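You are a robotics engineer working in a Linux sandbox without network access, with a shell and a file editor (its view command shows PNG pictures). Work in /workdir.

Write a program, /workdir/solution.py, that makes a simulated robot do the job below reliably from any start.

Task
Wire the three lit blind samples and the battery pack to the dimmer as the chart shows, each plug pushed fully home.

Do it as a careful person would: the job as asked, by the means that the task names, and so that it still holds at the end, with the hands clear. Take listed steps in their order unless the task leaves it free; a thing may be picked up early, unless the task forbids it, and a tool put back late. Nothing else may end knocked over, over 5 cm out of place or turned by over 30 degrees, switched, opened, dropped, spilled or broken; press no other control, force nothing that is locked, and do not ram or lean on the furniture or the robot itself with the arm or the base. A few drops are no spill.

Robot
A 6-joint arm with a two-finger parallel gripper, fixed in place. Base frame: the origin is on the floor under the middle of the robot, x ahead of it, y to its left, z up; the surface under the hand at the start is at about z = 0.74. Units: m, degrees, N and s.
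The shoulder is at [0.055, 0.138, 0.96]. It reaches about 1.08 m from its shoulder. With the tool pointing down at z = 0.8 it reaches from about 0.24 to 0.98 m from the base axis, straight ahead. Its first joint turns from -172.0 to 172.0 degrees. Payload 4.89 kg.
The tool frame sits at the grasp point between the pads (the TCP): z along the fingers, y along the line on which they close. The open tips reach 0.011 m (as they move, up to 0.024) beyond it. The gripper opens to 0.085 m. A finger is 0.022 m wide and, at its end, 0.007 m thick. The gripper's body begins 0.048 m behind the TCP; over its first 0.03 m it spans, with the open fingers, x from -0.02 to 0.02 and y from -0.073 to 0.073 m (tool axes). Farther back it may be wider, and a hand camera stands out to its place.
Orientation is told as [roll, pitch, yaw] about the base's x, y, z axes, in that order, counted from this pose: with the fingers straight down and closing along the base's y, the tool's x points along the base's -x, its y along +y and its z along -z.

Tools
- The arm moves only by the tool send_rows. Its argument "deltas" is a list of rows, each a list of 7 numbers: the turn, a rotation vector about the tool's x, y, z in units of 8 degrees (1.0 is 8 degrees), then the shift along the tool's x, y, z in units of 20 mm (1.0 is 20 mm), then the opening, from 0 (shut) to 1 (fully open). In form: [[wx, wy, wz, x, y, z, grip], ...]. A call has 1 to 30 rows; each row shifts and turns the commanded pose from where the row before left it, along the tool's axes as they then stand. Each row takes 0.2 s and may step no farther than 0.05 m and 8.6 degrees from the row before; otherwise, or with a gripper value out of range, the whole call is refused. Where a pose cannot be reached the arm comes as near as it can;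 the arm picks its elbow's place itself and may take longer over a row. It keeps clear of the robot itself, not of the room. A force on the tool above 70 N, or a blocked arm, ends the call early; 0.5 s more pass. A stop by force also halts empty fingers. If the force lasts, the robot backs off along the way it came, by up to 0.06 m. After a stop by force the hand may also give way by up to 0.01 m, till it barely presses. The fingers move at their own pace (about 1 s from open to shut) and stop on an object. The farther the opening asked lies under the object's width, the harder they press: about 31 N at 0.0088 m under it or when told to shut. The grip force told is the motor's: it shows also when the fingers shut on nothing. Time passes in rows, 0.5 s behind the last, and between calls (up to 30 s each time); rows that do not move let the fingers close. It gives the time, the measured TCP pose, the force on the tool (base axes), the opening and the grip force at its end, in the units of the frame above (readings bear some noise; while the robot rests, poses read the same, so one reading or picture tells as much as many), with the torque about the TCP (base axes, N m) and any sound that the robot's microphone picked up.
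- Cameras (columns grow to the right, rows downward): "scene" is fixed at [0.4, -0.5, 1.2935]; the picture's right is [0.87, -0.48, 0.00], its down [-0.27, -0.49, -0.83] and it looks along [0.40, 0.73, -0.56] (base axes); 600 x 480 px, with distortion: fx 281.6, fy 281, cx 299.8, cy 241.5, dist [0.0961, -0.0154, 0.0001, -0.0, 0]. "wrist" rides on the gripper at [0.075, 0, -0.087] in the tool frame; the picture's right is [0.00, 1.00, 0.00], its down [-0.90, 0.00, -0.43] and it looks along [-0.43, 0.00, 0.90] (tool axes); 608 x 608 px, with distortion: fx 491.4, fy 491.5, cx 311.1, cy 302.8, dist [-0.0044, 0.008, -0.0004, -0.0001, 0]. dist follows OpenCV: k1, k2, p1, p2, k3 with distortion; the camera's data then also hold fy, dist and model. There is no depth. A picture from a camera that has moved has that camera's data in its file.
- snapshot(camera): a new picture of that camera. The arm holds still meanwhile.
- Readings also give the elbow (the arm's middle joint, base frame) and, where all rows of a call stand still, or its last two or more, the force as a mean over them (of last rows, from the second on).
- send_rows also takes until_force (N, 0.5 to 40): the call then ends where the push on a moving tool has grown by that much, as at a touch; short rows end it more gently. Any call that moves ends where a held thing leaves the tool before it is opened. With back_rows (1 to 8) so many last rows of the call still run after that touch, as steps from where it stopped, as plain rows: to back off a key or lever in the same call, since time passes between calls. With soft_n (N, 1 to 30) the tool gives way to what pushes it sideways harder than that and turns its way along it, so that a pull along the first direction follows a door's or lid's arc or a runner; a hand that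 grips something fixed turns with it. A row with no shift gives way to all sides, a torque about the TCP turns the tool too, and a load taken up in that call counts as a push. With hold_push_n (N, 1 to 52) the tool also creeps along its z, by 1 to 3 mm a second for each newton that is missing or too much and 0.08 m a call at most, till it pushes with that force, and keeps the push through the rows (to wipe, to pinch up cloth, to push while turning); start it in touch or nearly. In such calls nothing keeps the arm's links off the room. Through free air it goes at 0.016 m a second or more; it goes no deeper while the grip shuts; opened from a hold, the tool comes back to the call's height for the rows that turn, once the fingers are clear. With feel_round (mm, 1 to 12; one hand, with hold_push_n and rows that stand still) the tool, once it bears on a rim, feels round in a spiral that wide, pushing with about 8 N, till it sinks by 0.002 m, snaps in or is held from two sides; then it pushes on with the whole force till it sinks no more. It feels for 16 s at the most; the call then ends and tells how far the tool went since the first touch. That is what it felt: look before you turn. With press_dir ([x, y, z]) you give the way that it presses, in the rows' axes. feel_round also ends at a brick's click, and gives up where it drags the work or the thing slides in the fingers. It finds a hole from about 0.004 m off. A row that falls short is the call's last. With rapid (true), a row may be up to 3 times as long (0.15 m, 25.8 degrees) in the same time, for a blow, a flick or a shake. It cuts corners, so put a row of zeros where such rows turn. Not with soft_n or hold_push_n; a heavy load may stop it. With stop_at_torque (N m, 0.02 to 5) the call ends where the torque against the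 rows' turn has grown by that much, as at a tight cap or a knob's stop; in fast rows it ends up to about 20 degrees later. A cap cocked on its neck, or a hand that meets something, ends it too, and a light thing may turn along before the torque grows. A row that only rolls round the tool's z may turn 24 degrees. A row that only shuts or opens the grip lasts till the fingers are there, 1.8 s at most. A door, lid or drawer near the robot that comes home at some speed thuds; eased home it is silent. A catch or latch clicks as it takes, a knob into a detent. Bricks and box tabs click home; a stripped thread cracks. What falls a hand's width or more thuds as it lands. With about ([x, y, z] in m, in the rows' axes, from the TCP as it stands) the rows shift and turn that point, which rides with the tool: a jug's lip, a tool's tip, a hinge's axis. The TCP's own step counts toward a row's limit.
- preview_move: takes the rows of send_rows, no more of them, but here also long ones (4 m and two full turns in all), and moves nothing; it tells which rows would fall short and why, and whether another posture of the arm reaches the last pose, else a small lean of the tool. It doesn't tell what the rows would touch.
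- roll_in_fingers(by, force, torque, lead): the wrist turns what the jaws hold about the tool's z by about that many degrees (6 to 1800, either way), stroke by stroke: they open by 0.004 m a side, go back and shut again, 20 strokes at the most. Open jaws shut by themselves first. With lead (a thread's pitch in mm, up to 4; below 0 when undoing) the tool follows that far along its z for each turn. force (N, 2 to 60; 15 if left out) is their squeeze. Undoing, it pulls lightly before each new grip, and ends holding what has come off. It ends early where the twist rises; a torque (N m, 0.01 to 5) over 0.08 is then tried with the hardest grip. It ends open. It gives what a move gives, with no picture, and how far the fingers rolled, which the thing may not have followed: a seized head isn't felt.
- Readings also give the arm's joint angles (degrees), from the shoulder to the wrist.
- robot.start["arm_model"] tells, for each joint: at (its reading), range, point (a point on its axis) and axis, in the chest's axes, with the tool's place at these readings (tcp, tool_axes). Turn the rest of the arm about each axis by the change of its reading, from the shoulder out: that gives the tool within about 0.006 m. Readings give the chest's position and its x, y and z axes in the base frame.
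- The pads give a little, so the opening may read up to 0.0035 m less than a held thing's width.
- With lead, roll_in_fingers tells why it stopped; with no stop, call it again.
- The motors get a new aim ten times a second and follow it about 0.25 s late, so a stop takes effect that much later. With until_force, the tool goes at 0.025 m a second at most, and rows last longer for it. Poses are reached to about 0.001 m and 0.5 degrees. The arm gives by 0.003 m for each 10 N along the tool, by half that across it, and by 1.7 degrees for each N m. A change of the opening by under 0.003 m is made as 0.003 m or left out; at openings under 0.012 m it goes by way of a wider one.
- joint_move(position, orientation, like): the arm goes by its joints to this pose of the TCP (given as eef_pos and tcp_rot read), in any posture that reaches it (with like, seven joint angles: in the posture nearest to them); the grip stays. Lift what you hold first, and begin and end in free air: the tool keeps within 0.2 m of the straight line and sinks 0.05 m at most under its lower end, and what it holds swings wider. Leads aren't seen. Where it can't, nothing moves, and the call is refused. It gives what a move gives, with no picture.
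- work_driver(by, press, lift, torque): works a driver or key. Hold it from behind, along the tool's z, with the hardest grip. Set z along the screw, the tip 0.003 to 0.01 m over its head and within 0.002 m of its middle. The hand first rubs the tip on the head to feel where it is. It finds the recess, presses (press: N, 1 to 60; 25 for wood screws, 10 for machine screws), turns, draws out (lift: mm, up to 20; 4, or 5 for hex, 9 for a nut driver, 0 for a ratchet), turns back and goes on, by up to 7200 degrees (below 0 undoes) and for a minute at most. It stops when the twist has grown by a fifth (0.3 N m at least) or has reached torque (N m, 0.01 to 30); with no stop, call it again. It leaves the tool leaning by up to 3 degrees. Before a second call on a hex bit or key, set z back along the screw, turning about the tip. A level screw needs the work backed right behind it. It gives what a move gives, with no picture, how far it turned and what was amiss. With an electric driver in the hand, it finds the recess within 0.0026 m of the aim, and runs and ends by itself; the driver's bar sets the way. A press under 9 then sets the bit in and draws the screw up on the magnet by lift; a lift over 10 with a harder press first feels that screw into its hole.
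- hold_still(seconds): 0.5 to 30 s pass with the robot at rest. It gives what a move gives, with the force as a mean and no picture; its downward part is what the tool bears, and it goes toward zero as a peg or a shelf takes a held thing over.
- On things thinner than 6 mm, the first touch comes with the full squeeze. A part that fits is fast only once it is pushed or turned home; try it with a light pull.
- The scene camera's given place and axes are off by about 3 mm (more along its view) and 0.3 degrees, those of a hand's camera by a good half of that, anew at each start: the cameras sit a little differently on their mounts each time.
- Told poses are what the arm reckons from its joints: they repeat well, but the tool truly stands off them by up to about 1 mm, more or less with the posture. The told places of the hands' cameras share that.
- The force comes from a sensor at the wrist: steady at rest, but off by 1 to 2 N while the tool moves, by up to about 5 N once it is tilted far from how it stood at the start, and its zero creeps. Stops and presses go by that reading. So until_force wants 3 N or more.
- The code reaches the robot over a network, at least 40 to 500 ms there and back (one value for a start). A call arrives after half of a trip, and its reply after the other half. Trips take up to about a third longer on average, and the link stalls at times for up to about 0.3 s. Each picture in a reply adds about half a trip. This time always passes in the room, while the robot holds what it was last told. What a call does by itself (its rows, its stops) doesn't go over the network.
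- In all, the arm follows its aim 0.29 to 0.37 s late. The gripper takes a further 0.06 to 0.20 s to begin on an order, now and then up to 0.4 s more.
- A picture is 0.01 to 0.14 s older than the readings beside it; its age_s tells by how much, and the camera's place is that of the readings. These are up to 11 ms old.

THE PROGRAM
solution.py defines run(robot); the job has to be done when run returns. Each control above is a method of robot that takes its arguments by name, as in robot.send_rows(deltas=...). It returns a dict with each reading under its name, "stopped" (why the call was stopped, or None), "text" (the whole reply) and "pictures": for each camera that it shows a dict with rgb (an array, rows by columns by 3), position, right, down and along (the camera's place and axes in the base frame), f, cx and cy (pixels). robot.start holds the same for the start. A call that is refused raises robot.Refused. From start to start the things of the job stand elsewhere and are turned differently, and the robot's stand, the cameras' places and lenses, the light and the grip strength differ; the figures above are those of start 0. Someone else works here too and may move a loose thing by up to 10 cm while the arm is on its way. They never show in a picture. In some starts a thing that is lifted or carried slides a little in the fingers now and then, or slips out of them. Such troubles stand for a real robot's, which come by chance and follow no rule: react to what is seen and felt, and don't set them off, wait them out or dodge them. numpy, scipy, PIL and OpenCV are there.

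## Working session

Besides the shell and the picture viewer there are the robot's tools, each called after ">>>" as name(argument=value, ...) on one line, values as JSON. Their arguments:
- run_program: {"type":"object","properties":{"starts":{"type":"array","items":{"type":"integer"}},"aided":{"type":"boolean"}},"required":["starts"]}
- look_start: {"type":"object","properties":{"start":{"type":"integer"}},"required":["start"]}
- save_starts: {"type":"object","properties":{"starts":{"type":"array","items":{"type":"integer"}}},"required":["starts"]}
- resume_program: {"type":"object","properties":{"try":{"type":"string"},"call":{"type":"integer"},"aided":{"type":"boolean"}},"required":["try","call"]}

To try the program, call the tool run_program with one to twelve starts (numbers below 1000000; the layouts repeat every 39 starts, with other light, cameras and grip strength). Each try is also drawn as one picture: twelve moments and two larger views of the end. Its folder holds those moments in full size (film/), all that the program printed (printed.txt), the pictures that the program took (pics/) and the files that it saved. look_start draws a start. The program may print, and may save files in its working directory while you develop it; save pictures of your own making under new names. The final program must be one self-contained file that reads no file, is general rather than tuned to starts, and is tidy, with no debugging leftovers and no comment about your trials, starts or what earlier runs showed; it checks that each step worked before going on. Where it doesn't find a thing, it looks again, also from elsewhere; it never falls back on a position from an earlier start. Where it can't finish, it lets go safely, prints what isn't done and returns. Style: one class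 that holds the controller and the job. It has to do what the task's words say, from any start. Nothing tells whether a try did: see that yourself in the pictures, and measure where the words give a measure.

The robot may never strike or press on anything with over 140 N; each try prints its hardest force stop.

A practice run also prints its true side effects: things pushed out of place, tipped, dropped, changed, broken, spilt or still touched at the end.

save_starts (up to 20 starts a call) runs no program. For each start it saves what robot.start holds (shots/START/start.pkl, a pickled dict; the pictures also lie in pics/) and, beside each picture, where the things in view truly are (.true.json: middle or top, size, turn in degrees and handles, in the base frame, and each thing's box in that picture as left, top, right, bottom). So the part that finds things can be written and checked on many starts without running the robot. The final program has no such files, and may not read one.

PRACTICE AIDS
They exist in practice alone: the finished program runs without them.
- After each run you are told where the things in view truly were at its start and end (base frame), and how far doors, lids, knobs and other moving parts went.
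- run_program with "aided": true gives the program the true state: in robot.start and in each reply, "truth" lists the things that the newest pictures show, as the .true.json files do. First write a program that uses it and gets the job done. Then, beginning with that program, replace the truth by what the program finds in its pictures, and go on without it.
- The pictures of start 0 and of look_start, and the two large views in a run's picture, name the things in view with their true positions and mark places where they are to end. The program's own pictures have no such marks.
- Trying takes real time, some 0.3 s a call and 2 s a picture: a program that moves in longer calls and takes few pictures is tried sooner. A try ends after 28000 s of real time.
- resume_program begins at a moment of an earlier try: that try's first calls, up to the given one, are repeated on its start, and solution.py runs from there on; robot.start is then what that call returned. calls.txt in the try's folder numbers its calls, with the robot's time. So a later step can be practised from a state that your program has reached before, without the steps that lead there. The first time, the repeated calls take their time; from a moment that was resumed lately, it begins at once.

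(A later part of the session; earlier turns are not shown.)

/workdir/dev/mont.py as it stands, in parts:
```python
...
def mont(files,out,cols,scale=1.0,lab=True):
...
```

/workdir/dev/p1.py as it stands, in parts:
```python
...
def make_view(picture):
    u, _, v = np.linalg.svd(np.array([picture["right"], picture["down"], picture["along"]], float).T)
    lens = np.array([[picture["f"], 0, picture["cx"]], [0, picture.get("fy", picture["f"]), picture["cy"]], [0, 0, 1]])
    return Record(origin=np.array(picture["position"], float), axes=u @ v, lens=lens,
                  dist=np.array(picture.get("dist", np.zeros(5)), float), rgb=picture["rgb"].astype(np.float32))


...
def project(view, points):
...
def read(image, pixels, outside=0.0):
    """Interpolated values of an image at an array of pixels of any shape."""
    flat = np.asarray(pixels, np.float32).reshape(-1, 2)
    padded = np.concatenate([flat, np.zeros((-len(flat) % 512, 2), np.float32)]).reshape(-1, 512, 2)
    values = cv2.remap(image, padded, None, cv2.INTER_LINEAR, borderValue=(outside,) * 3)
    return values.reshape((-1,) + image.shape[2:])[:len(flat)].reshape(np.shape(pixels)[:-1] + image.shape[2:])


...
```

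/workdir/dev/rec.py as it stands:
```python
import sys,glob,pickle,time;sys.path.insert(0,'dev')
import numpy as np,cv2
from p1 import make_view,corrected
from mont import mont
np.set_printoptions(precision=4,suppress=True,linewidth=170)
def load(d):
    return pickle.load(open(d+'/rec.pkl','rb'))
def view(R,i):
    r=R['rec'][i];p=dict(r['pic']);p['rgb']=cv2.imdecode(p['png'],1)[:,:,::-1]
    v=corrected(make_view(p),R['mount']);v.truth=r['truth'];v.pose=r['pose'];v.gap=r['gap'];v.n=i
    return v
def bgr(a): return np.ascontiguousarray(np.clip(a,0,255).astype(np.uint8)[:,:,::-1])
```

```bash
cd /workdir; cat dev/p2.py; cat dev/p3.py; cat dev/t6.py; tail -40 solution.py
```

```text
# ---------------------------------------------------------------- labels and the chart

def label_print(view, socket, inward, across, high):
    """The print in a field of a device's face as a picture of its ink, cut close round it."""
    grey = read(view.rgb, project(view, face_grid(socket, inward, across, high, 0.0003))).mean(2)
    ink = np.abs(grey - np.median(grey))
    ink = np.clip(ink / np.percentile(ink, 98), 0, 1)
    rows, cols = np.nonzero(ndimage.binary_opening(ink > 0.55, iterations=1))
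    if not len(rows):
        return ink
    height = np.ptp(rows) + 1
    return ink[rows.min():rows.max() + 1, cols.min():min(cols.max() + 1, cols.min() + int(3.2 * height))]


def print_matches(ink, label, step):
    """How well a label fits at each place of a picture of ink, at the best of several sizes and slopes."""
    best = np.zeros(ink.shape, np.float32)
    for height, slope in itertools.product(0.0105 * 1.08 ** np.arange(10), (-6, -3, 0, 3, 6)):
        scale = height / step / label.shape[0]
        size = np.round(scale * np.array(label.shape[::-1]) + 0.4 * height / step).astype(int)
        middle = (np.array(label.shape[::-1]) - 1) / 2
        warp = cv2.getRotationMatrix2D(tuple(middle), slope, scale)
        warp[:, 2] += (size - 1) / 2 - middle
        pattern = cv2.warpAffine(cv2.GaussianBlur(label, (0, 0), 0.4 / scale), warp, tuple(size))
        fit = cv2.matchTemplate(ink, cv2.GaussianBlur(pattern, (0, 0), 0.8), cv2.TM_CCOEFF_NORMED)
        part = best[size[1] // 2:, size[0] // 2:][:fit.shape[0], :fit.shape[1]]
        np.maximum(part, fit, out=part)
    return best


def read_chart(view, centre, inward, numbers, names):
    """Finds the devices' names on the chart and the dimmer's number in each name's line.

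    Returns {device's index: dimmer socket's index} for the three lines with a white lead, or None."""
    step = 0.0008
    points = face_grid(centre + 0.09 * inward, inward, (-0.26, 0.26), (0.0, 0.22), step)
    points += np.tan(np.radians(18)) * ((points - centre) @ UP)[..., None] * inward
    rgb = read(view.rgb, project(view, points))
    grey = cv2.GaussianBlur(rgb.mean(2), (0, 0), 0.7)
    paper = cv2.morphologyEx(grey, cv2.MORPH_CLOSE, np.ones((13, 13), np.uint8))
    ink = np.clip(1 - grey / (paper + 1), 0, 0.6) + 0.02 * (np.indices(grey.shape).sum(0) % 2).astype(np.float32)
    red = ndimage.binary_opening((rgb[..., 0] > 1.7 * rgb[..., 1:].max(2)) & (rgb[..., 0] > 0.5 * paper), iterations=2)
    if red.sum() * step ** 2 < 1e-4:
        return None
    red_line = np.abs(np.arange(len(ink)) - np.median(np.nonzero(red)[0])) * step < 0.018
    number_fits = [print_matches(ink, number, step) for number in numbers]
    fits = np.zeros((len(names), len(numbers), 2))
    for i, name in enumerate(names):
        fit = print_matches(ink, name, step) * ~red_line[:, None]
        row, col = np.unravel_index(fit.argmax(), fit.shape)
        left = np.s_[max(row - 18, 0):row + 19, max(col - 190, 0):max(col - 90, 1)]
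        fits[i] = [(fit.max(), number_fit[left].max()) for number_fit in number_fits]
    choices = sorted(((fits[devices, sockets].sum(), devices, sockets)
                      for devices in itertools.combinations(range(len(names)), 3)
                      for sockets in itertools.permutations(range(len(numbers)), 3)), reverse=True)
    merit, devices, sockets = choices[0]
    sure = fits[devices, sockets].min() > 0.7 and merit > choices[1][0] + 0.08
    DBG.update(fits=fits, ink=ink, margin=merit-choices[1][0],worst=fits[devices, sockets].min())
    return dict(zip(devices, sockets)) if sure else None


# ---------------------------------------------------------------- plugs and leads

def colour_shades(view):
    """Pictures in which white and red leads are bright, with the colour cast taken out."""
    typical = np.median(view.rgb[:len(view.rgb) // 2].reshape(-1, 3), 0) + 1
    r, g, b = np.moveaxis(view.rgb * (typical.mean() / typical).astype(np.float32), 2, 0)
    return {"white": g - 0.5 * np.abs(r - g) - 0.5 * np.abs(b - g), "red": r - g - 1.5 * np.maximum(g - b, 0), "grey": g}


def lead_masks(view, width):
    """For each colour, 0 to 1 for how surely a pixel shows a lead; width is some three plugs' in pixels."""
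    shades = colour_shades(view)
    ground = cv2.medianBlur(np.clip(shades["grey"], 0, 255).astype(np.uint8), 2 * int(width / 1.5) + 1) + 8.0
    ground = np.minimum(ground, 1.3 * np.median(ground[:len(ground) // 2])).astype(np.float32)
    return {"white": np.clip((shades["white"] / ground - 1.1) / 0.5, 0, 1),
            "red": np.clip((shades["red"] / ground - 0.2) / 0.5, 0, 1)}


def foreign_areas(view, width):
    """Where the picture shows something wide that hasn't the table's colour, such as a book or the floor."""
    rgb = cv2.medianBlur(view.rgb.astype(np.uint8), 2 * int(width / 3) + 1) + 10.0
    tint = rgb / rgb.mean(2, keepdims=True)
    other = np.abs(tint - np.median(tint[:len(tint) // 2].reshape(-1, 3), 0)).max(2) > 0.13
    other = cv2.morphologyEx(other.astype(np.uint8), cv2.MORPH_CLOSE, np.ones((int(width), int(width)), np.uint8))
    return cv2.morphologyEx(other, cv2.MORPH_OPEN, np.ones((int(0.7 * width),) * 2, np.uint8)).astype(np.float32)


def patch(along, across):
    return np.array(list(itertools.product(along, across)), float)


def find_plugs(mask, count):
    """The likeliest plugs in a map with one pixel to the millimetre, as (score, pixel, angle)."""
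    rows, cols = np.nonzero(cv2.blur(mask, (7, 7)) > 0.7)
    centres = np.c_[cols, rows][(rows + cols) % 2 == 0].astype(np.float32)
    if not len(centres):
        return []
    parts = ((1.0, patch((-12, -8, -4, 0, 4, 8, 12), (-5, -2, 2, 5))),      # the body
             (0.4, patch((-16, -20, -24, -28), (0,))),                      # its sleeve and cord
             (-0.3, patch((-10, -5, 0, 5, 10), (-10, 10))),
             (-0.3, patch((19, 22, 26, 30), (-4, 0, 4))),
             (-0.2, patch((-19, -23), (-7.5, 7.5))))
    angles = np.radians(np.arange(0, 360, 5))
    scores = np.zeros((len(angles), len(centres)))
    for score, angle in zip(scores, angles):
        turn = np.array([[np.cos(angle), np.sin(angle)], [-np.sin(angle), np.cos(angle)]])
        for weight, offsets in parts:
            score += weight * read(mask, centres[:, None] + offsets @ turn).mean(1)
    best, angle, plugs = scores.max(0), angles[scores.argmax(0)], []
    while len(plugs) < count and best.max() > 0.95:
        i = best.argmax()
        apart = (centres - centres[i]) @ [[np.cos(angle[i]), -np.sin(angle[i])], [np.sin(angle[i]), np.cos(angle[i])]]
        near = (np.abs(apart[:, 0]) < 24) & (np.abs(apart[:, 1]) < 9.5)
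        alike = near & (best > best[i] - 0.03) & (np.cos(angle - angle[i]) > 0.9)
        plugs.append((best[i], centres[alike].mean(0), angle[i] + wrap(angle[alike] - angle[i]).mean()))
        best[near] = 0
    return plugs


def trace_cords(strength, start, ends):
    """Follows a cord from start along a map by a beam search. Points are complex pixels, and start and
    each of ends is a (point, angle) at which the cord leaves a plug.

    Returns for each end the (cost, path) of the best cord of the leads' length that gets there."""
    step, turns = 4.0, np.array([-0.42, -0.28, -0.17, -0.09, -0.04, 0, 0.04, 0.09, 0.17, 0.28, 0.42])
    aside, askew = patch(np.arange(-3, 3.1, 1), np.arange(-0.4, 0.41, 0.1)).T
    points, angles = start[0] + 1j * aside * np.exp(1j * start[1]), start[1] + askew
    costs, history = 0.05 * aside ** 2 + 4 * askew ** 2, [(points, None)]
    best = [(NO_CORD, None)] * len(ends)
    for k in range(1, int((CORD_LENGTH * 1000 + 50) / step)):
        parents = np.repeat(np.arange(len(points)), len(turns))
        angles = (angles[:, None] + turns).ravel()
        points = points[parents] + step * np.exp(1j * angles)
        costs = (costs[:, None] + 14 * turns ** 2).ravel() + 1.2 * (1 - read(strength, np.c_[points.real, points.imag]))
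        order = np.argsort(costs)
        cells = (np.round(points.real / 1.3) * 4096 + np.round(points.imag / 1.3)) * 4096 + np.round(angles / 0.09)
        keep = order[np.sort(np.unique(cells[order], return_index=True)[1])[:3000]]
        points, angles, costs = points[keep], angles[keep], costs[keep]
        history.append((points, parents[keep]))
        for i, (end, end_angle) in enumerate(ends):
            offset = (points - end) * np.exp(-1j * end_angle)
            misfit = (k * step + offset.real - CORD_LENGTH * 1000) / 9
            total = (costs + 0.08 * offset.imag ** 2 + 4 * wrap(angles + np.pi - end_angle) ** 2
                     + np.minimum(misfit ** 2, 4 * np.abs(misfit)) + NO_CORD * (np.abs(offset.real) > step))
            if total.min() < best[i][0]:
                index, path = total.argmin(), []
                for layer, links in history[::-1]:
                    path.append(layer[index])
                    index = index if links is None else links[index]
                best[i] = (total.min(), np.array(path[::-1]))
    return best


def pairings(items, count):
    """All ways to choose count pairs from items."""
    if count == 0:
        yield ()
    elif len(items) >= 2 * count:
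        yield from pairings(items[1:], count)
        for other in items[1:]:
            for rest in pairings([item for item in items[1:] if item != other], count - 1):
                yield ((items[0], other),) + rest

import sys,json;sys.path.insert(0,'dev')
from rec import *
CORD_LENGTH=0.40;NO_CORD=60
exec(open('dev/p1.py').read()+open('dev/p3.py').read())
ims=[]
for f in sorted(glob.glob('runs/006*/log.pkl')):
    s=int(f.split('start')[1].split('/')[0])
    log=pickle.load(open(f,'rb'))
    V=[make_view(r['pictures']['wrist']) for r in log[1:]]
    c=find_dimmer(V[0],np.array([1.,0,0])).mean(0)
    T=[t for t in json.load(open(f'shots/{s}/pics/000_scene.true.json'))['things'] if 'plug' in t['name']]
    u,v=np.meshgrid(np.arange(440)/1000,np.arange(-600,600)/1000,indexing='ij')
    P=np.stack([c[0]-u,c[1]-v,u*0+0.744],-1)
    bestq=np.full(u.shape,9.);M={k:np.zeros(u.shape,np.float32) for k in ('white','red','f')};rgb=np.zeros(u.shape+(3,),np.float32)
    t=time.time()
    for w in V:
        px=project(w,P);ok=(px.min(-1)>0)&(px.max(-1)<607)&((px[...,1]<365)|(np.abs(px[...,0]-305)<150))
        q=np.where(ok,np.abs(P[...,1]-w.origin[1]),99);take=q<bestq;bestq[take]=q[take]
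        m=lead_masks(w,40);m['f']=foreign_areas(w,40)
        for k in M: M[k][take]=read(m[k],px)[take]
        rgb[take]=read(w.rgb,px)[take]
    im=bgr(rgb*(1-0.5*M['f'][...,None]));out=[]
    for col,n in (('white',3),('red',1)):
        mask=M[col]*(1-M['f']);mask[:8]=0
        pl=find_plugs(mask,2*n+2)
        st=cv2.GaussianBlur(np.maximum(mask,0.6*M['red' if col=='white' else 'white']),(0,0),1.0);st=np.clip(st/0.85,0,1)
        ends=[(complex(*p)-24*np.exp(1j*a),a+np.pi) for _,p,a in pl]
        C=[trace_cords(st,e,ends) for e in ends]
        cost=lambda i,j:min(C[i][j][0],C[j][i][0])+15*(2.6-pl[i][0]-pl[j][0])
        ps=sorted((sum(cost(*p) for p in m),m) for m in pairings(list(range(len(pl))),n))
        out.append((np.round([p[0] for p in pl],2).tolist(),[(round(cost(i,j),1),4*len(C[i][j][1])-4 if C[i][j][1] is not None else 0) for i,j in ps[0][1]],round(ps[1][0]-ps[0][0],1) if len(ps)>1 else None))
        for (i,j),cl in zip(ps[0][1],((0,255,0),(255,0,255),(255,255,0))):
            p=C[i][j][1]
            if p is not None: cv2.polylines(im,[np.c_[p.real,p.imag].round().astype(np.int32)],False,cl,1)
        for sc,p,a in pl: cv2.arrowedLine(im,tuple(p.astype(int)),tuple((p+30*np.array([np.cos(a),np.sin(a)])).astype(int)),(0,255,255),1)
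    print(s,str(out).replace('np.float64',''),round(time.time()-t,1))
    cv2.putText(im,str(s),(5,430),0,1,(0,255,0),2);ims.append(im[:,80:-80])
mont(ims,'dev/a.png',2,0.75)
                    return found
        raise RuntimeError("only %d of the four other devices were found" % len(found))


# ==== DEV
import pickle,sys,time as _t
class Dev(BlindWiring):
    def __init__(s,robot):
        s.rec=[]; s.out=open('log.txt','w'); s.n=0
        super().__init__(robot)
    def say(s,*a):
        print('%.1f'%s.state['clock'],*a,file=s.out,flush=True)
    def send(s,rows,**o):
        r=super().send(rows,**o); st=s.state
        s.say('send',sys._getframe(1).f_code.co_name if sys._getframe(1).f_code.co_name!='<genexpr>' else sys._getframe(3).f_code.co_name,len(rows),o or '',st['eef_pos'],st['tcp_rot'],'F',st['wrist_force'],'gap',st['finger_gap'],st['gripper_force'],(st['stopped'] or '')[:70],[l for l in st['text'].splitlines() if l.startswith('heard')] or '')
        return r
    def look(s):
        r=s.robot.snapshot(camera='wrist'); p=r['pictures']['wrist']
        f=sys._getframe(1); names=[]
        while f and len(names)<4: names.append(f.f_code.co_name); f=f.f_back
        q={k:v for k,v in p.items() if k!='rgb'}; q['png']=cv2.imencode('.png',p['rgb'][:,:,::-1])[1]
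        s.rec.append(dict(pic=q,by=names,mount=s.mount.copy(),truth=r.get('truth'),pose=s.pose(),gap=s.state['finger_gap'],clock=s.state['clock']))
        s.say('look',len(s.rec)-1,names[:2])
        v=corrected(make_view(p),s.mount); v.n=len(s.rec)-1
        return v
    def dump(s,**k):
        pickle.dump(dict(rec=s.rec,centre=s.centre,facing=s.facing,mount=s.mount,table=s.table,**k),open('rec.pkl','wb'))
def run(robot):
    np.set_printoptions(precision=4,suppress=True,linewidth=150)
    d=Dev(robot); k={}
    try:
        holes,v=d.locate_dimmer(); print(d.mount*1000,np.degrees(d.facing).round(2),d.centre,np.diff(np.array(holes)[:,1]))
        k['holes']=holes;k['dv']=v.n
        dev=d.locate_devices(); print(np.array([p-d.centre for p,_ in dev]).ravel()*1000//0.1/10, len(d.rec))
        k['dev']=[(p,v.n) for p,v in dev]
        for a,dist,lean in ((0,0.4,45),(0.06,0.33,45),(-0.06,0.33,45)):
            d.look_at(d.centre+0.1*d.inward+0.11*UP+a*d.right,dist,lean)
        for a in (-0.3,0,0.3):
            d.look_at(d.centre*[1,1,0]+TABLE*UP-0.075*d.inward+a*d.right,0.46,-5)
    finally: d.dump(**k)
```

View /workdir/start0/pics/000_scene.png

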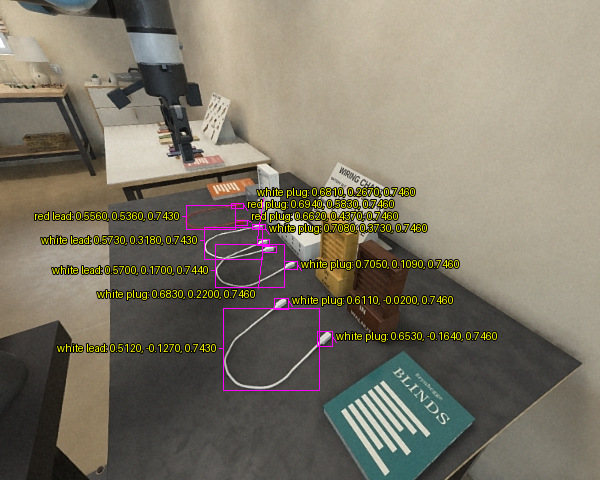

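```bash
cd /workdir; sed -i 's/CORD_LENGTH=0.40/CORD_LENGTH=0.46/' dev/t6.py; python3 dev/t6.py
```

```text
1 [([1.4, 1.4, 1.4, 1.39, 1.39, 1.39, 1.21, 1.21], [((8.0), 436), ((5.2), 440), ((5.4), 444)], (51.8)), ([1.4, 1.34], [((9.0), 432)], None)] 6.4
11 [([1.39, 1.37, 1.36, 1.34, 1.33, 1.33, 1.07, 1.04], [((3.3), 452), ((2.8), 452), ((2.6), 452)], (28.3)), ([1.38, 1.35, 0.97, 0.95], [((3.2), 448)], (28.6))] 7.6
14 [([1.39, 1.38, 1.37, 1.34, 1.34, 1.29, 1.03, 0.98], [((6.4), 444), ((7.2), 444), ((4.9), 448)], (8.5)), ([1.39, 1.38, 0.98, 0.96], [((4.0), 448)], (26.0))] 7.4
15 [([1.39, 1.38, 1.38, 1.38, 1.35, 1.33, 1.18, 1.17], [((3.5), 448), ((3.8), 448), ((7.0), 444)], (44.6)), ([1.39, 1.36, 0.97], [((7.5), 448)], (26.7))] 7.3
19 [([1.39, 1.36, 1.35, 1.35, 1.29, 1.0, 0.98], [((2.9), 452), ((63.6), 0), ((5.0), 452)], (0.4)), ([1.37, 1.26], [((7.7), 440)], None)] 6.4
2 [([1.39, 1.39, 1.36, 1.36, 1.35, 1.3, 1.1, 1.08], [((2.7), 448), ((4.3), 444), ((6.8), 444)], (8.6)), ([1.38, 1.36], [((3.9), 444)], None)] 7.1
24 [([1.39, 1.39, 1.39, 1.39, 1.39, 1.38, 1.19, 1.19], [((3.6), 448), ((3.7), 448), ((2.8), 448)], (34.1)), ([1.36, 1.21, 1.03], [((8.3), 444)], (0.4))] 7.4
3 [([1.38, 1.37, 1.37, 1.36, 1.3, 1.25, 1.08, 1.05], [((3.6), 456), ((2.6), 456), ((5.0), 452)], (26.9)), ([1.37, 1.24, 0.96], [((7.5), 440)], (23.4))] 7.2
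30 [([1.4, 1.39, 1.38, 1.38, 1.36, 1.32, 0.97, 0.97], [((2.8), 448), ((4.0), 452), ((3.2), 456)], (28.7)), ([1.4, 1.39], [((18.5), 440)], None)] 6.5
37 [([1.39, 1.38, 1.37, 1.35, 1.29, 1.28, 1.01, 0.99], [((4.9), 444), ((2.1), 456), ((4.8), 452)], (29.1)), ([1.36, 1.34, 0.97, 0.97], [((3.7), 452)], (27.8))] 8.3
5 [([1.39, 1.38, 1.38, 1.37, 1.34, 1.22, 1.14, 1.13], [((3.7), 448), ((4.5), 444), ((6.4), 448)], (38.1)), ([1.35, 1.2], [((12.3), 448)], None)] 7.3
7 [([1.38, 1.37, 1.37, 1.37, 1.35, 1.34, 1.03, 1.0], [((2.5), 456), ((4.9), 444), ((3.6), 452)], (26.1)), ([1.4, 1.34, 0.98], [((4.7), 448)], (26.8))] 7.4
```

View /workdir/dev/a.png

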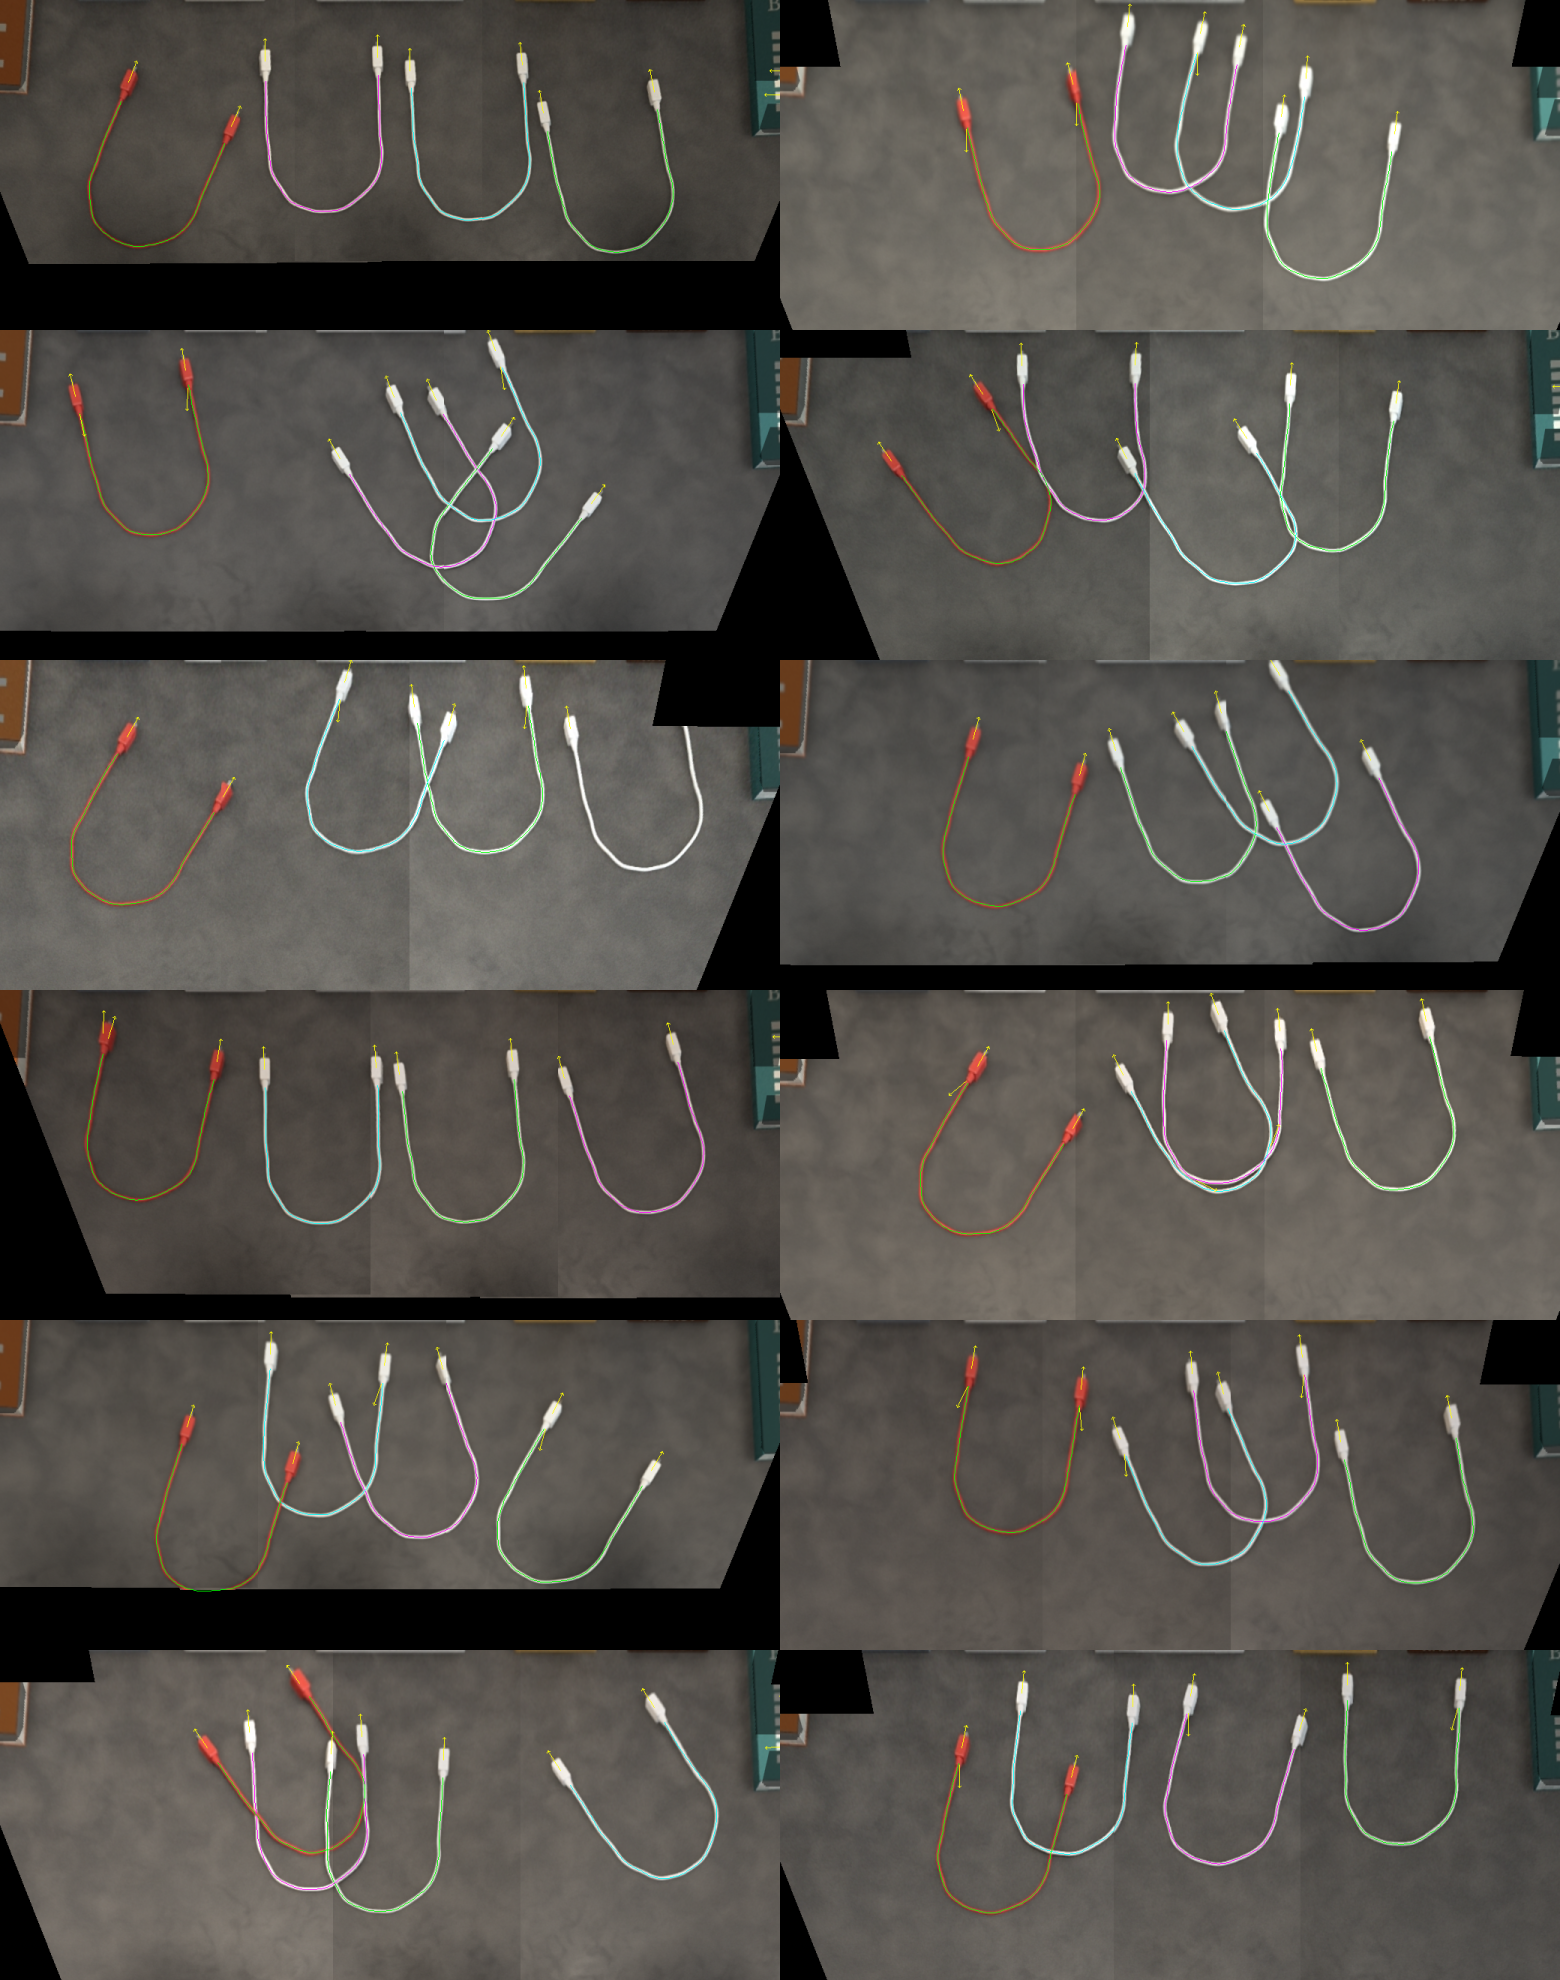

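```bash
cd /workdir; ls runs/005_start0 runs/005_start0/pics | head -60; cat dev/mont.py; cat runs/005_start0/printed.txt | cut -c1-170 | head -40
```

```text
runs/005_start0:
calls.txt
film
film.png
log.pkl
pics
printed.txt
solution.py

runs/005_start0/pics:
000_scene.json
000_scene.png
000_wrist.json
000_wrist.png
002_wrist.json
002_wrist.png
004_wrist.json
004_wrist.png
009_wrist.json
009_wrist.png
011_wrist.json
011_wrist.png
012_scene.json
012_scene.png
014_wrist.json
014_wrist.png
015_scene.json
015_scene.png
017_wrist.json
017_wrist.png
018_scene.json
018_scene.png
020_wrist.json
020_wrist.png
021_scene.json
021_scene.png
023_scene.json
023_scene.png
025_scene.json
025_scene.png
027_scene.json
027_scene.png
029_scene.json
029_scene.png
031_scene.json
031_scene.png
033_scene.json
033_scene.png
035_scene.json
035_scene.png
037_scene.json
037_scene.png
039_scene.json
039_scene.png
040_wrist.json
040_wrist.png
042_wrist.json
042_wrist.png
043_scene.json
043_scene.png
import sys,cv2,numpy as np
def mont(files,out,cols,scale=1.0,lab=True):
    ims=[]
    for f in files:
        im=cv2.imread(f) if isinstance(f,str) else f
        if scale!=1: im=cv2.resize(im,None,fx=scale,fy=scale,interpolation=cv2.INTER_AREA if scale<1 else cv2.INTER_CUBIC)
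        if isinstance(f,str) and lab: cv2.putText(im,f[-34:],(3,14),0,0.45,(0,255,0),1)
        ims.append(im)
    h=max(i.shape[0] for i in ims);w=max(i.shape[1] for i in ims)
    rows=(len(ims)+cols-1)//cols
    M=np.zeros((rows*h,cols*w,3),np.uint8)
    for k,i in enumerate(ims):
        M[k//cols*h:k//cols*h+i.shape[0],k%cols*w:k%cols*w+i.shape[1]]=i
    cv2.imwrite(out,M)
if __name__=='__main__':
    mont(sys.argv[4:],sys.argv[1],int(sys.argv[2]),float(sys.argv[3]))
go [ 0.6029 -0.0223  0.8678] -> [0.6025, -0.0222, 0.8678] [0.1, -20.1, 16.2] [-0.2, 0.3, 0.2] None [] 2.5 [-22.4, 14.0, 0.0, 127.1, 157.0, 77.6, -36.8]
go [ 0.6029 -0.0223  0.7878] -> [0.6036, -0.0226, 0.7879] [0.0, -20.1, 15.7] [-0.4, -0.5, 0.2] None [] 3.7 [-22.3, 25.7, 0.0, 129.3, 171.1, 77.8, -36.2]
go [ 0.6029 -0.0223  0.7628] -> [0.603, -0.0224, 0.7658] [-0.3, -19.7, 16.3] [-0.1, 0.1, 1.1] stopped in row 6: the force on the tool changed by as much as was asked; the
clock: 5.9
eef_pos: [0.603, -0.0224, 0.7658]
tcp_rot: [-0.3, -19.7, 16.3]
wrist_force: [-0.1, 0.1, 1.1]
ft_torque: [0.03, -0.03, 0.04]
finger_gap: 0.03
gripper_force: 0.5
joint angles: [-22.1, 29.2, 0.0, 129.4, 174.4, 78.1, -36.7]
elbow: [0.254, -0.0709, 1.3309]
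joints allow a turn about the tool's z of: [210.0, -130.0]
chest position: [-0.0002, 0.0, 0.96]
chest axes: [[1.0, 0.0, 0.0], [0.0, 1.0, 0.0], [0.0, 0.0, 1.0]]
stopped in row 6: the force on the tool changed by as much as was asked; the commanded pose now lies on the row's line, as far along as the tool got
clock: 6.9
eef_pos: [0.603, -0.0224, 0.7658]
tcp_rot: [-0.3, -19.7, 16.3]
wrist_force: [0.1, -0.3, 0.4]
mean force: [-0.08, -0.21, 0.69]
ft_torque: [0.09, -0.03, 0.06]
finger_gap: 0.03
gripper_force: 0.1
joint angles: [-22.1, 29.2, 0.0, 129.4, 174.5, 78.2, -36.7]
elbow: [0.254, -0.0709, 1.3309]
chest position: [-0.0002, 0.0, 0.96]
chest axes: [[1.0, 0.0, 0.0], [0.0, 1.0, 0.0], [0.0, 0.0, 1.0]]
go [ 0.603  -0.0224  0.7668] -> [0.6028, -0.0222, 0.7669] [0.1, -20.1, 16.1] [-0.7, -0.9, -0.4] None [] 7.9 [-22.4, 29.0, 0.0, 129.5, 174.5, 77.6, -36.8]
go [ 0.603  -0.0224  0.7668] -> [0.6028, -0.0222, 0.767] [0.1, -20.1, 15.6] [-0.3, -0.5, 0.1] None [] 9.5 [-22.3, 29.0, 0.0, 129.6, 174.7, 77.8, -36.2]
clock: 9.5
eef_pos: [0.6028, -0.0222, 0.767]
tcp_rot: [0.1, -20.1, 15.6]
wrist_force: [-0.3, -0.5, 0.1]
ft_torque: [0.08, -0.1, 0.05]
finger_gap: 0.0129
gripper_force: 30.9
joint angles: [-22.3, 29.0, 0.0, 129.6, 174.7, 77.8, -36.2]
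elbow: [0.2539, -0.0722, 1.332]
joints allow a turn about the tool's z of: [210.0, -130.0]
```

```bash
cd /workdir; P=runs/005_start0/pics; python3 dev/mont.py dev/a.png 3 0.9 $P/002_wrist.png $P/004_wrist.png $P/011_wrist.png $P/014_wrist.png $P/042_wrist.png $P/015_scene.png
```

```text
(no output)
```

View /workdir/dev/a.png

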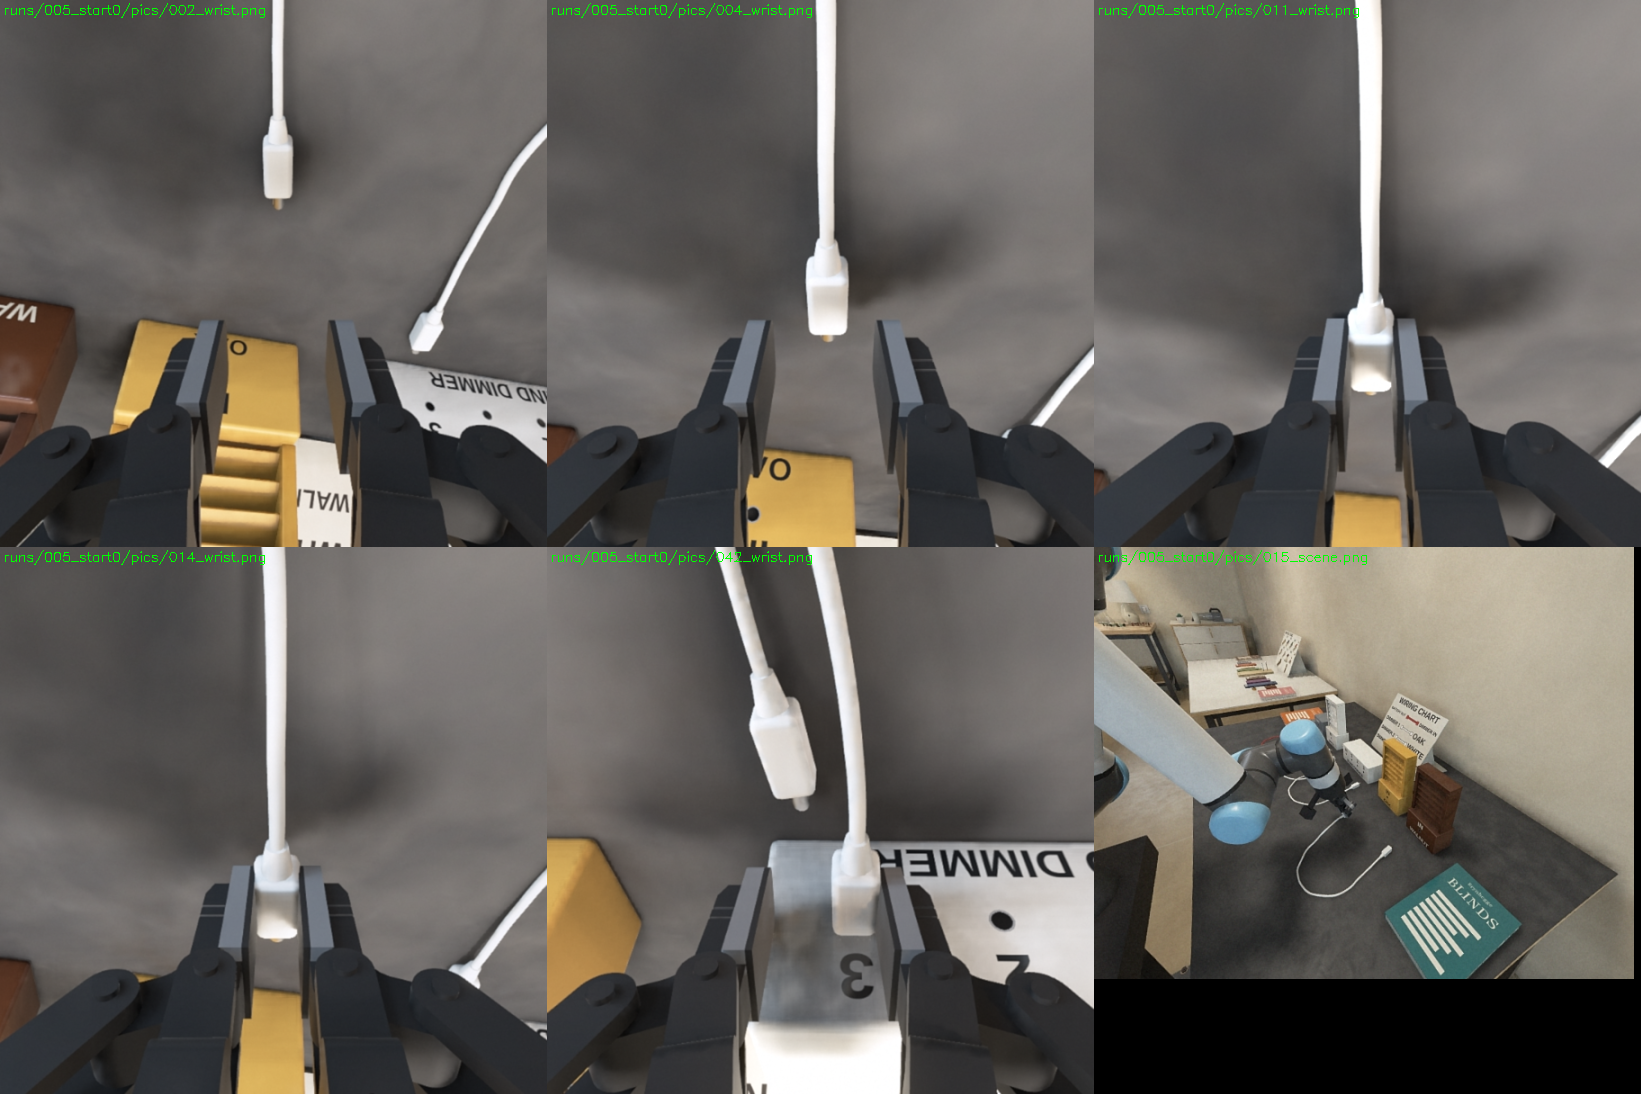

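```bash
cd /workdir; cat > dev/t7.py <<'E'
from rec import *
from p1 import *
ims=[]
for s in (0,3,7):
    st=pickle.load(open(f'shots/{s}/start.pkl','rb'))
    v=make_view(st['pictures']['scene']);p=np.array(st['eef_pos'])
    a,b=np.meshgrid(np.arange(-0.15,0.15,0.0005),np.arange(0.3,-0.05,-0.0005))
    P=p+a[...,None]*[1,0,0]+b[...,None]*[0,0,1]
    im=bgr(read(v.rgb,project(v,P))*1.5)
    for k in range(0,600,100): cv2.line(im,(k,0),(k,700),(0,255,0),1)
    for k in range(0,700,100): cv2.line(im,(0,k),(600,k),(0,255,0),1)
    ims.append(im);print(p,st['tcp_rot'],v.origin)
mont(ims,'dev/a.png',3,0.7)
E
PYTHONPATH=dev python3 dev/t7.py
```

```text
Traceback (most recent call last):
  File "/workdir/dev/t7.py", line 1, in <module>
    from rec import *
  File "/workdir/dev/rec.py", line 2, in <module>
    import numpy as np,cv2
ModuleNotFoundError: No module named 'cv2'
```

View /workdir/dev/a.png

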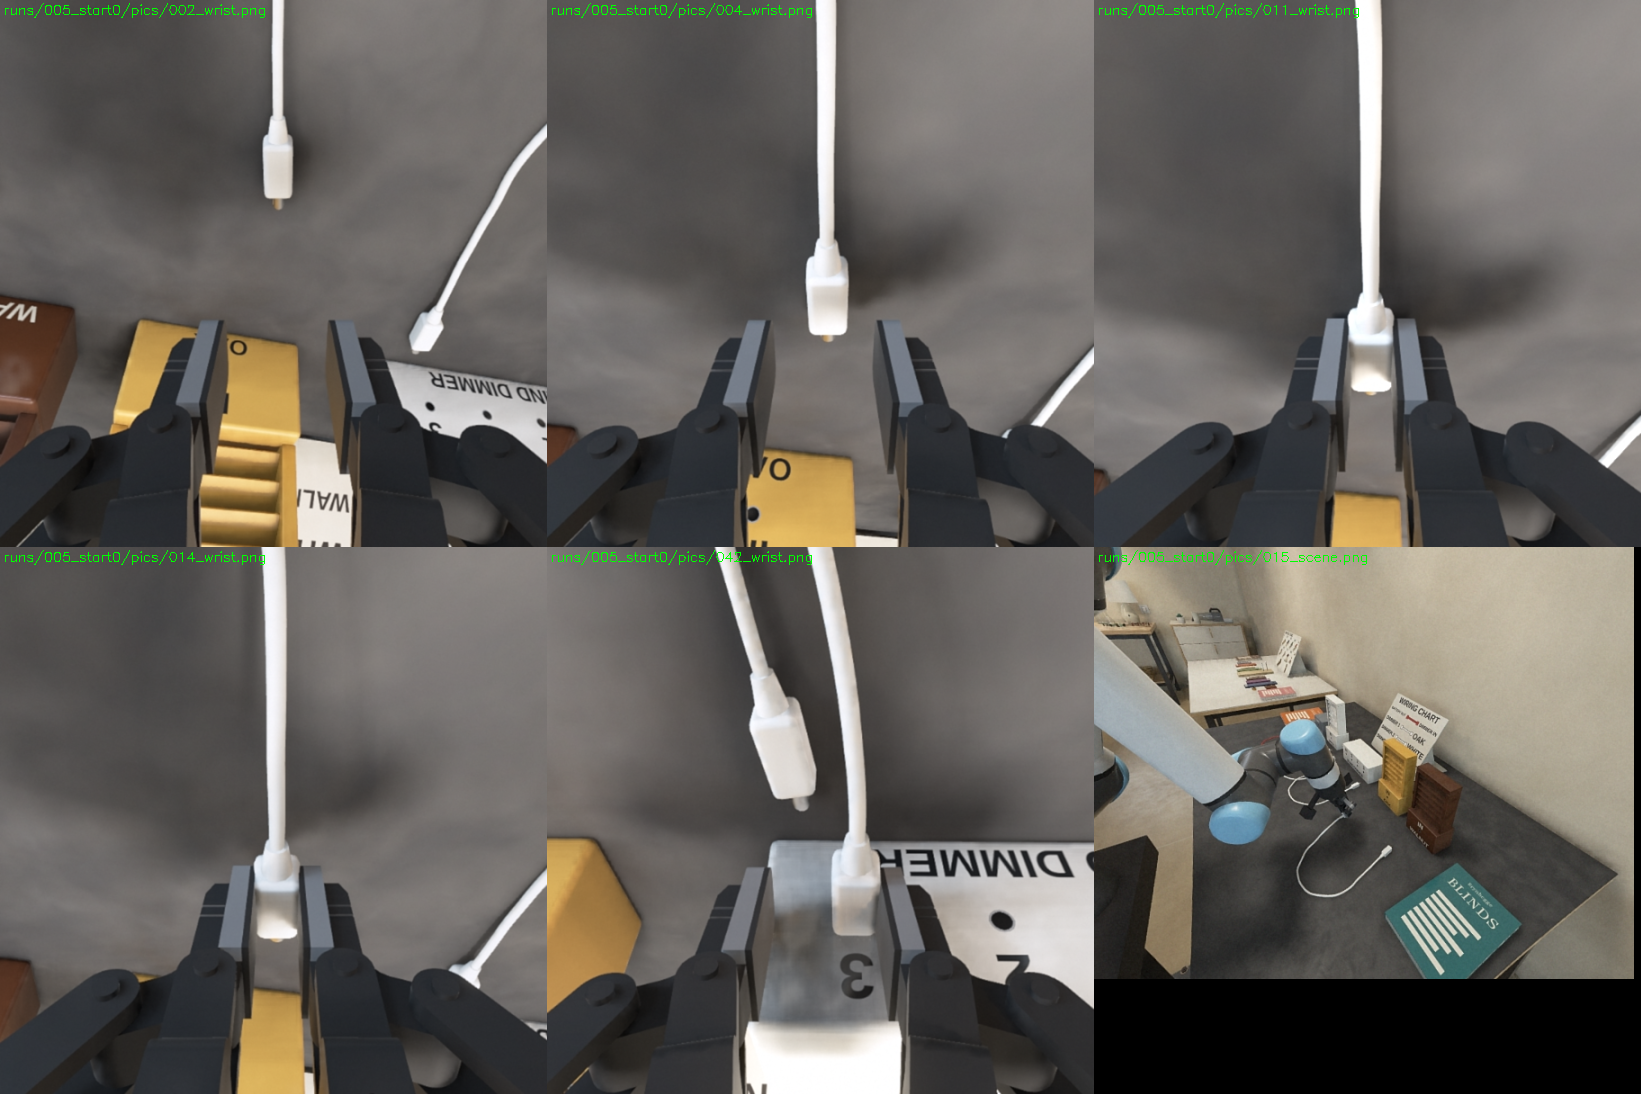

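```bash
cd /workdir; python3 dev/t7.py && echo ok
```

```text
[0.4827 0.1495 1.1122] [0.0, 0.0, 0.0] [ 0.4    -0.5     1.2935]
[0.3526 0.3906 1.0288] [0.0, 0.0, 0.0] [ 0.05   -0.5     1.4535]
[ 0.5148 -0.2724  1.0217] [0.0, 0.0, 0.0] [0.05   0.5    1.4535]
ok
```

View /workdir/dev/a.png

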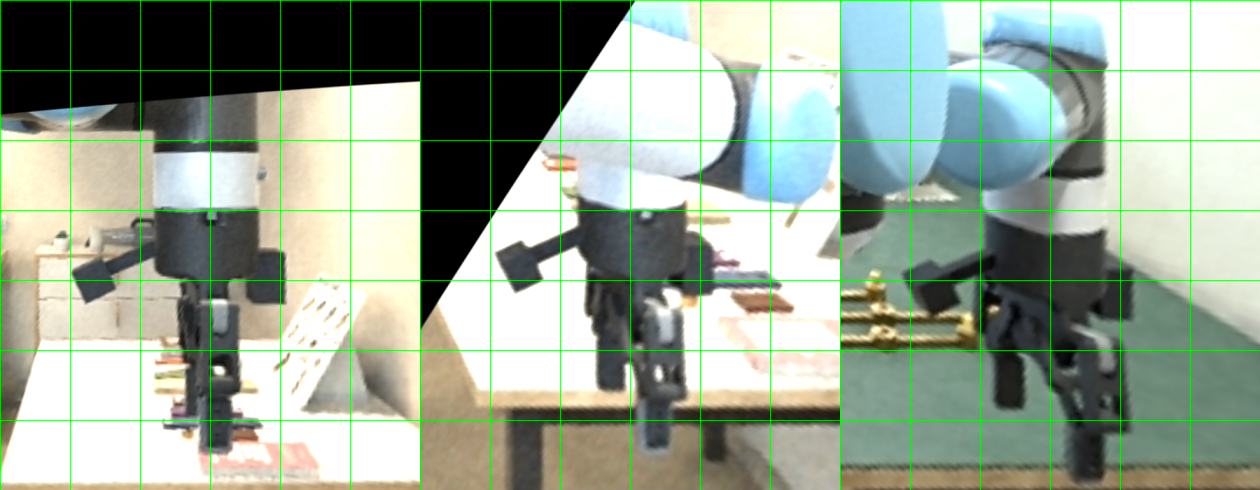

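```bash
cd /workdir; grep -n "^go\|heard" runs/005_start0/printed.txt | cut -c1-125 | tail -22; grep -v "^ *#" runs/005_start0/solution.py | tail -22 | cut -c1-200
```

```text
1:go [ 0.6029 -0.0223  0.8678] -> [0.6025, -0.0222, 0.8678] [0.1, -20.1, 16.2] [-0.2, 0.3, 0.2] None [] 2.5 [-22.4, 14.0, 0.0
2:go [ 0.6029 -0.0223  0.7878] -> [0.6036, -0.0226, 0.7879] [0.0, -20.1, 15.7] [-0.4, -0.5, 0.2] None [] 3.7 [-22.3, 25.7, 0.
3:go [ 0.6029 -0.0223  0.7628] -> [0.603, -0.0224, 0.7658] [-0.3, -19.7, 16.3] [-0.1, 0.1, 1.1] stopped in row 6: the force o
29:go [ 0.603  -0.0224  0.7668] -> [0.6028, -0.0222, 0.7669] [0.1, -20.1, 16.1] [-0.7, -0.9, -0.4] None [] 7.9 [-22.4, 29.0, 
30:go [ 0.603  -0.0224  0.7668] -> [0.6028, -0.0222, 0.767] [0.1, -20.1, 15.6] [-0.3, -0.5, 0.1] None [] 9.5 [-22.3, 29.0, 0.
47:go [ 0.603  -0.0224  0.7958] -> [0.6029, -0.0222, 0.7953] [0.1, -20.1, 16.1] [-0.2, -0.7, -0.9] None [] 10.6 [-22.4, 24.5,
51:go [0.6775 0.1281 0.795 ] -> [0.6778, 0.1281, 0.7947] [-0.2, -19.8, -0.1] [-0.3, 0.0, -0.4] None [] 12.5 [-0.5, 32.5, 0.0,
55:go [0.7125 0.1281 0.795 ] -> [0.7126, 0.1279, 0.7948] [-0.2, -19.9, 0.4] [-0.5, -0.8, -0.6] None [] 13.6 [-0.6, 35.3, 0.0,
59:go [0.7165 0.1281 0.795 ] -> [0.7163, 0.1282, 0.795] [0.3, -20.2, -0.2] [-0.6, -0.4, 0.1] None [] 14.7 [-0.7, 35.7, 0.0, 1
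75:go [0.7185 0.1281 0.795 ] -> [0.7178, 0.1283, 0.7947] [-0.2, -19.8, 0.0] [-2.7, 0.1, 0.1] None [] 15.7 [-0.5, 35.8, 0.0, 1
91:go [0.7205 0.1281 0.795 ] -> [0.7187, 0.1286, 0.7952] [0.4, -19.6, -0.1] [-8.4, 1.8, 0.1] None [] 16.7 [-0.7, 35.8, 0.0, 1
107:go [0.7225 0.1281 0.795 ] -> [0.7222, 0.1297, 0.7952] [0.2, -20.1, 0.4] [-10.1, 4.7, 1.7] None [] 17.7 [-0.6, 36.1, 0.0, 
123:go [0.7245 0.1281 0.795 ] -> [0.725, 0.1297, 0.7956] [0.1, -19.8, 0.2] [-9.9, 9.6, 0.3] None [] 18.7 [-0.5, 36.4, 0.0, 10
139:go [0.7265 0.1281 0.795 ] -> [0.7259, 0.1297, 0.7952] [0.3, -20.4, 0.0] [-10.1, 12.5, 2.1] None [] 19.7 [-0.6, 36.5, 0.0,
152:heard: snap
156:go [0.7285 0.1281 0.795 ] -> [0.7264, 0.1296, 0.7954] [0.2, -19.9, 0.1] [-16.9, 17.4, 3.2] None [] 20.7 [-0.6, 36.5, 0.0,
172:go [0.7305 0.1281 0.795 ] -> [0.7268, 0.1297, 0.7955] [0.2, -19.4, 0.1] [-27.0, 19.2, 5.2] None [] 21.7 [-0.6, 36.6, 0.0,
188:go [0.7325 0.1281 0.795 ] -> [0.7304, 0.1294, 0.7947] [0.1, -19.3, 0.1] [-34.0, 23.4, 7.6] None [] 22.8 [-0.6, 37.0, 0.0,
204:go [0.7304 0.1294 0.7947] -> [0.7307, 0.121, 0.7939] [-1.0, -20.1, 0.1] [-34.6, 2.2, 5.0] None [] 25.4 [-0.9, 37.1, 0.0, 
208:go [0.7307 0.121  0.8439] -> [0.7404, 0.1193, 0.8435] [-0.6, -21.2, -0.9] [-0.2, -0.7, 0.3] None [] 26.6 [-1.0, 32.5, 0.0
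209:go [0.55 0.   1.1 ] -> [0.5481, -0.0011, 1.0981] [0.2, 19.4, 0.1] [0.4, -0.2, -1.3] None [] 29.2 [-13.8, 9.0, 0.0, 84.1, 
    p=c-R[:,2]*0.0245
    b.go(p+[0,0,0.1],R,g=0.35); b.snap()
    b.go(p+[0,0,0.02],R); b.snap()
    r=b.go(p-[0,0,0.005],R,until_force=4,step=0.005); print(r['text'])
    q=b.pose()[0]
    r=robot.hold_still(seconds=0.5); print(r['text']); b.last=r
    b.go(q+[0,0,0.001],R); b.snap()
    r=b.go(q+[0,0,0.001],R,g=0); print(r['text']); b.snap(); plugs(b)
    off=R.T@(np.array([0.611,-0.02,0.7465])-b.pose()[0]); print('off',off)
    b.go(q+[0,0,0.03],R); b.snap(); plugs(b)
    R=rpy(0,-TH,0)
    hole=np.array([0.750,0.128,0.7745])
    home=hole-[0.014,0,0]-R@off
    b.go(home-[0.05,0,0],R); b.snap(); plugs(b)
    b.go(home-[0.015,0,0],R); b.snap(); plugs(b)
    for d in (0.011,0.009,0.007,0.005,0.003,0.001,-0.001,-0.003,-0.005):
        r=b.go(home-[d,0,0],R,until_force=25); print(r['text']); plugs(b)
    b.snap()
    b.go(b.pose()[0],R,g=0.35); b.snap(); plugs(b)
    b.go(b.pose()[0]+[0,0,0.05],R); b.snap()
    b.go([0.55,0.0,1.1],rpy(0,20,0),g=1); b.snap(); plugs(b)
    b.dump()
```

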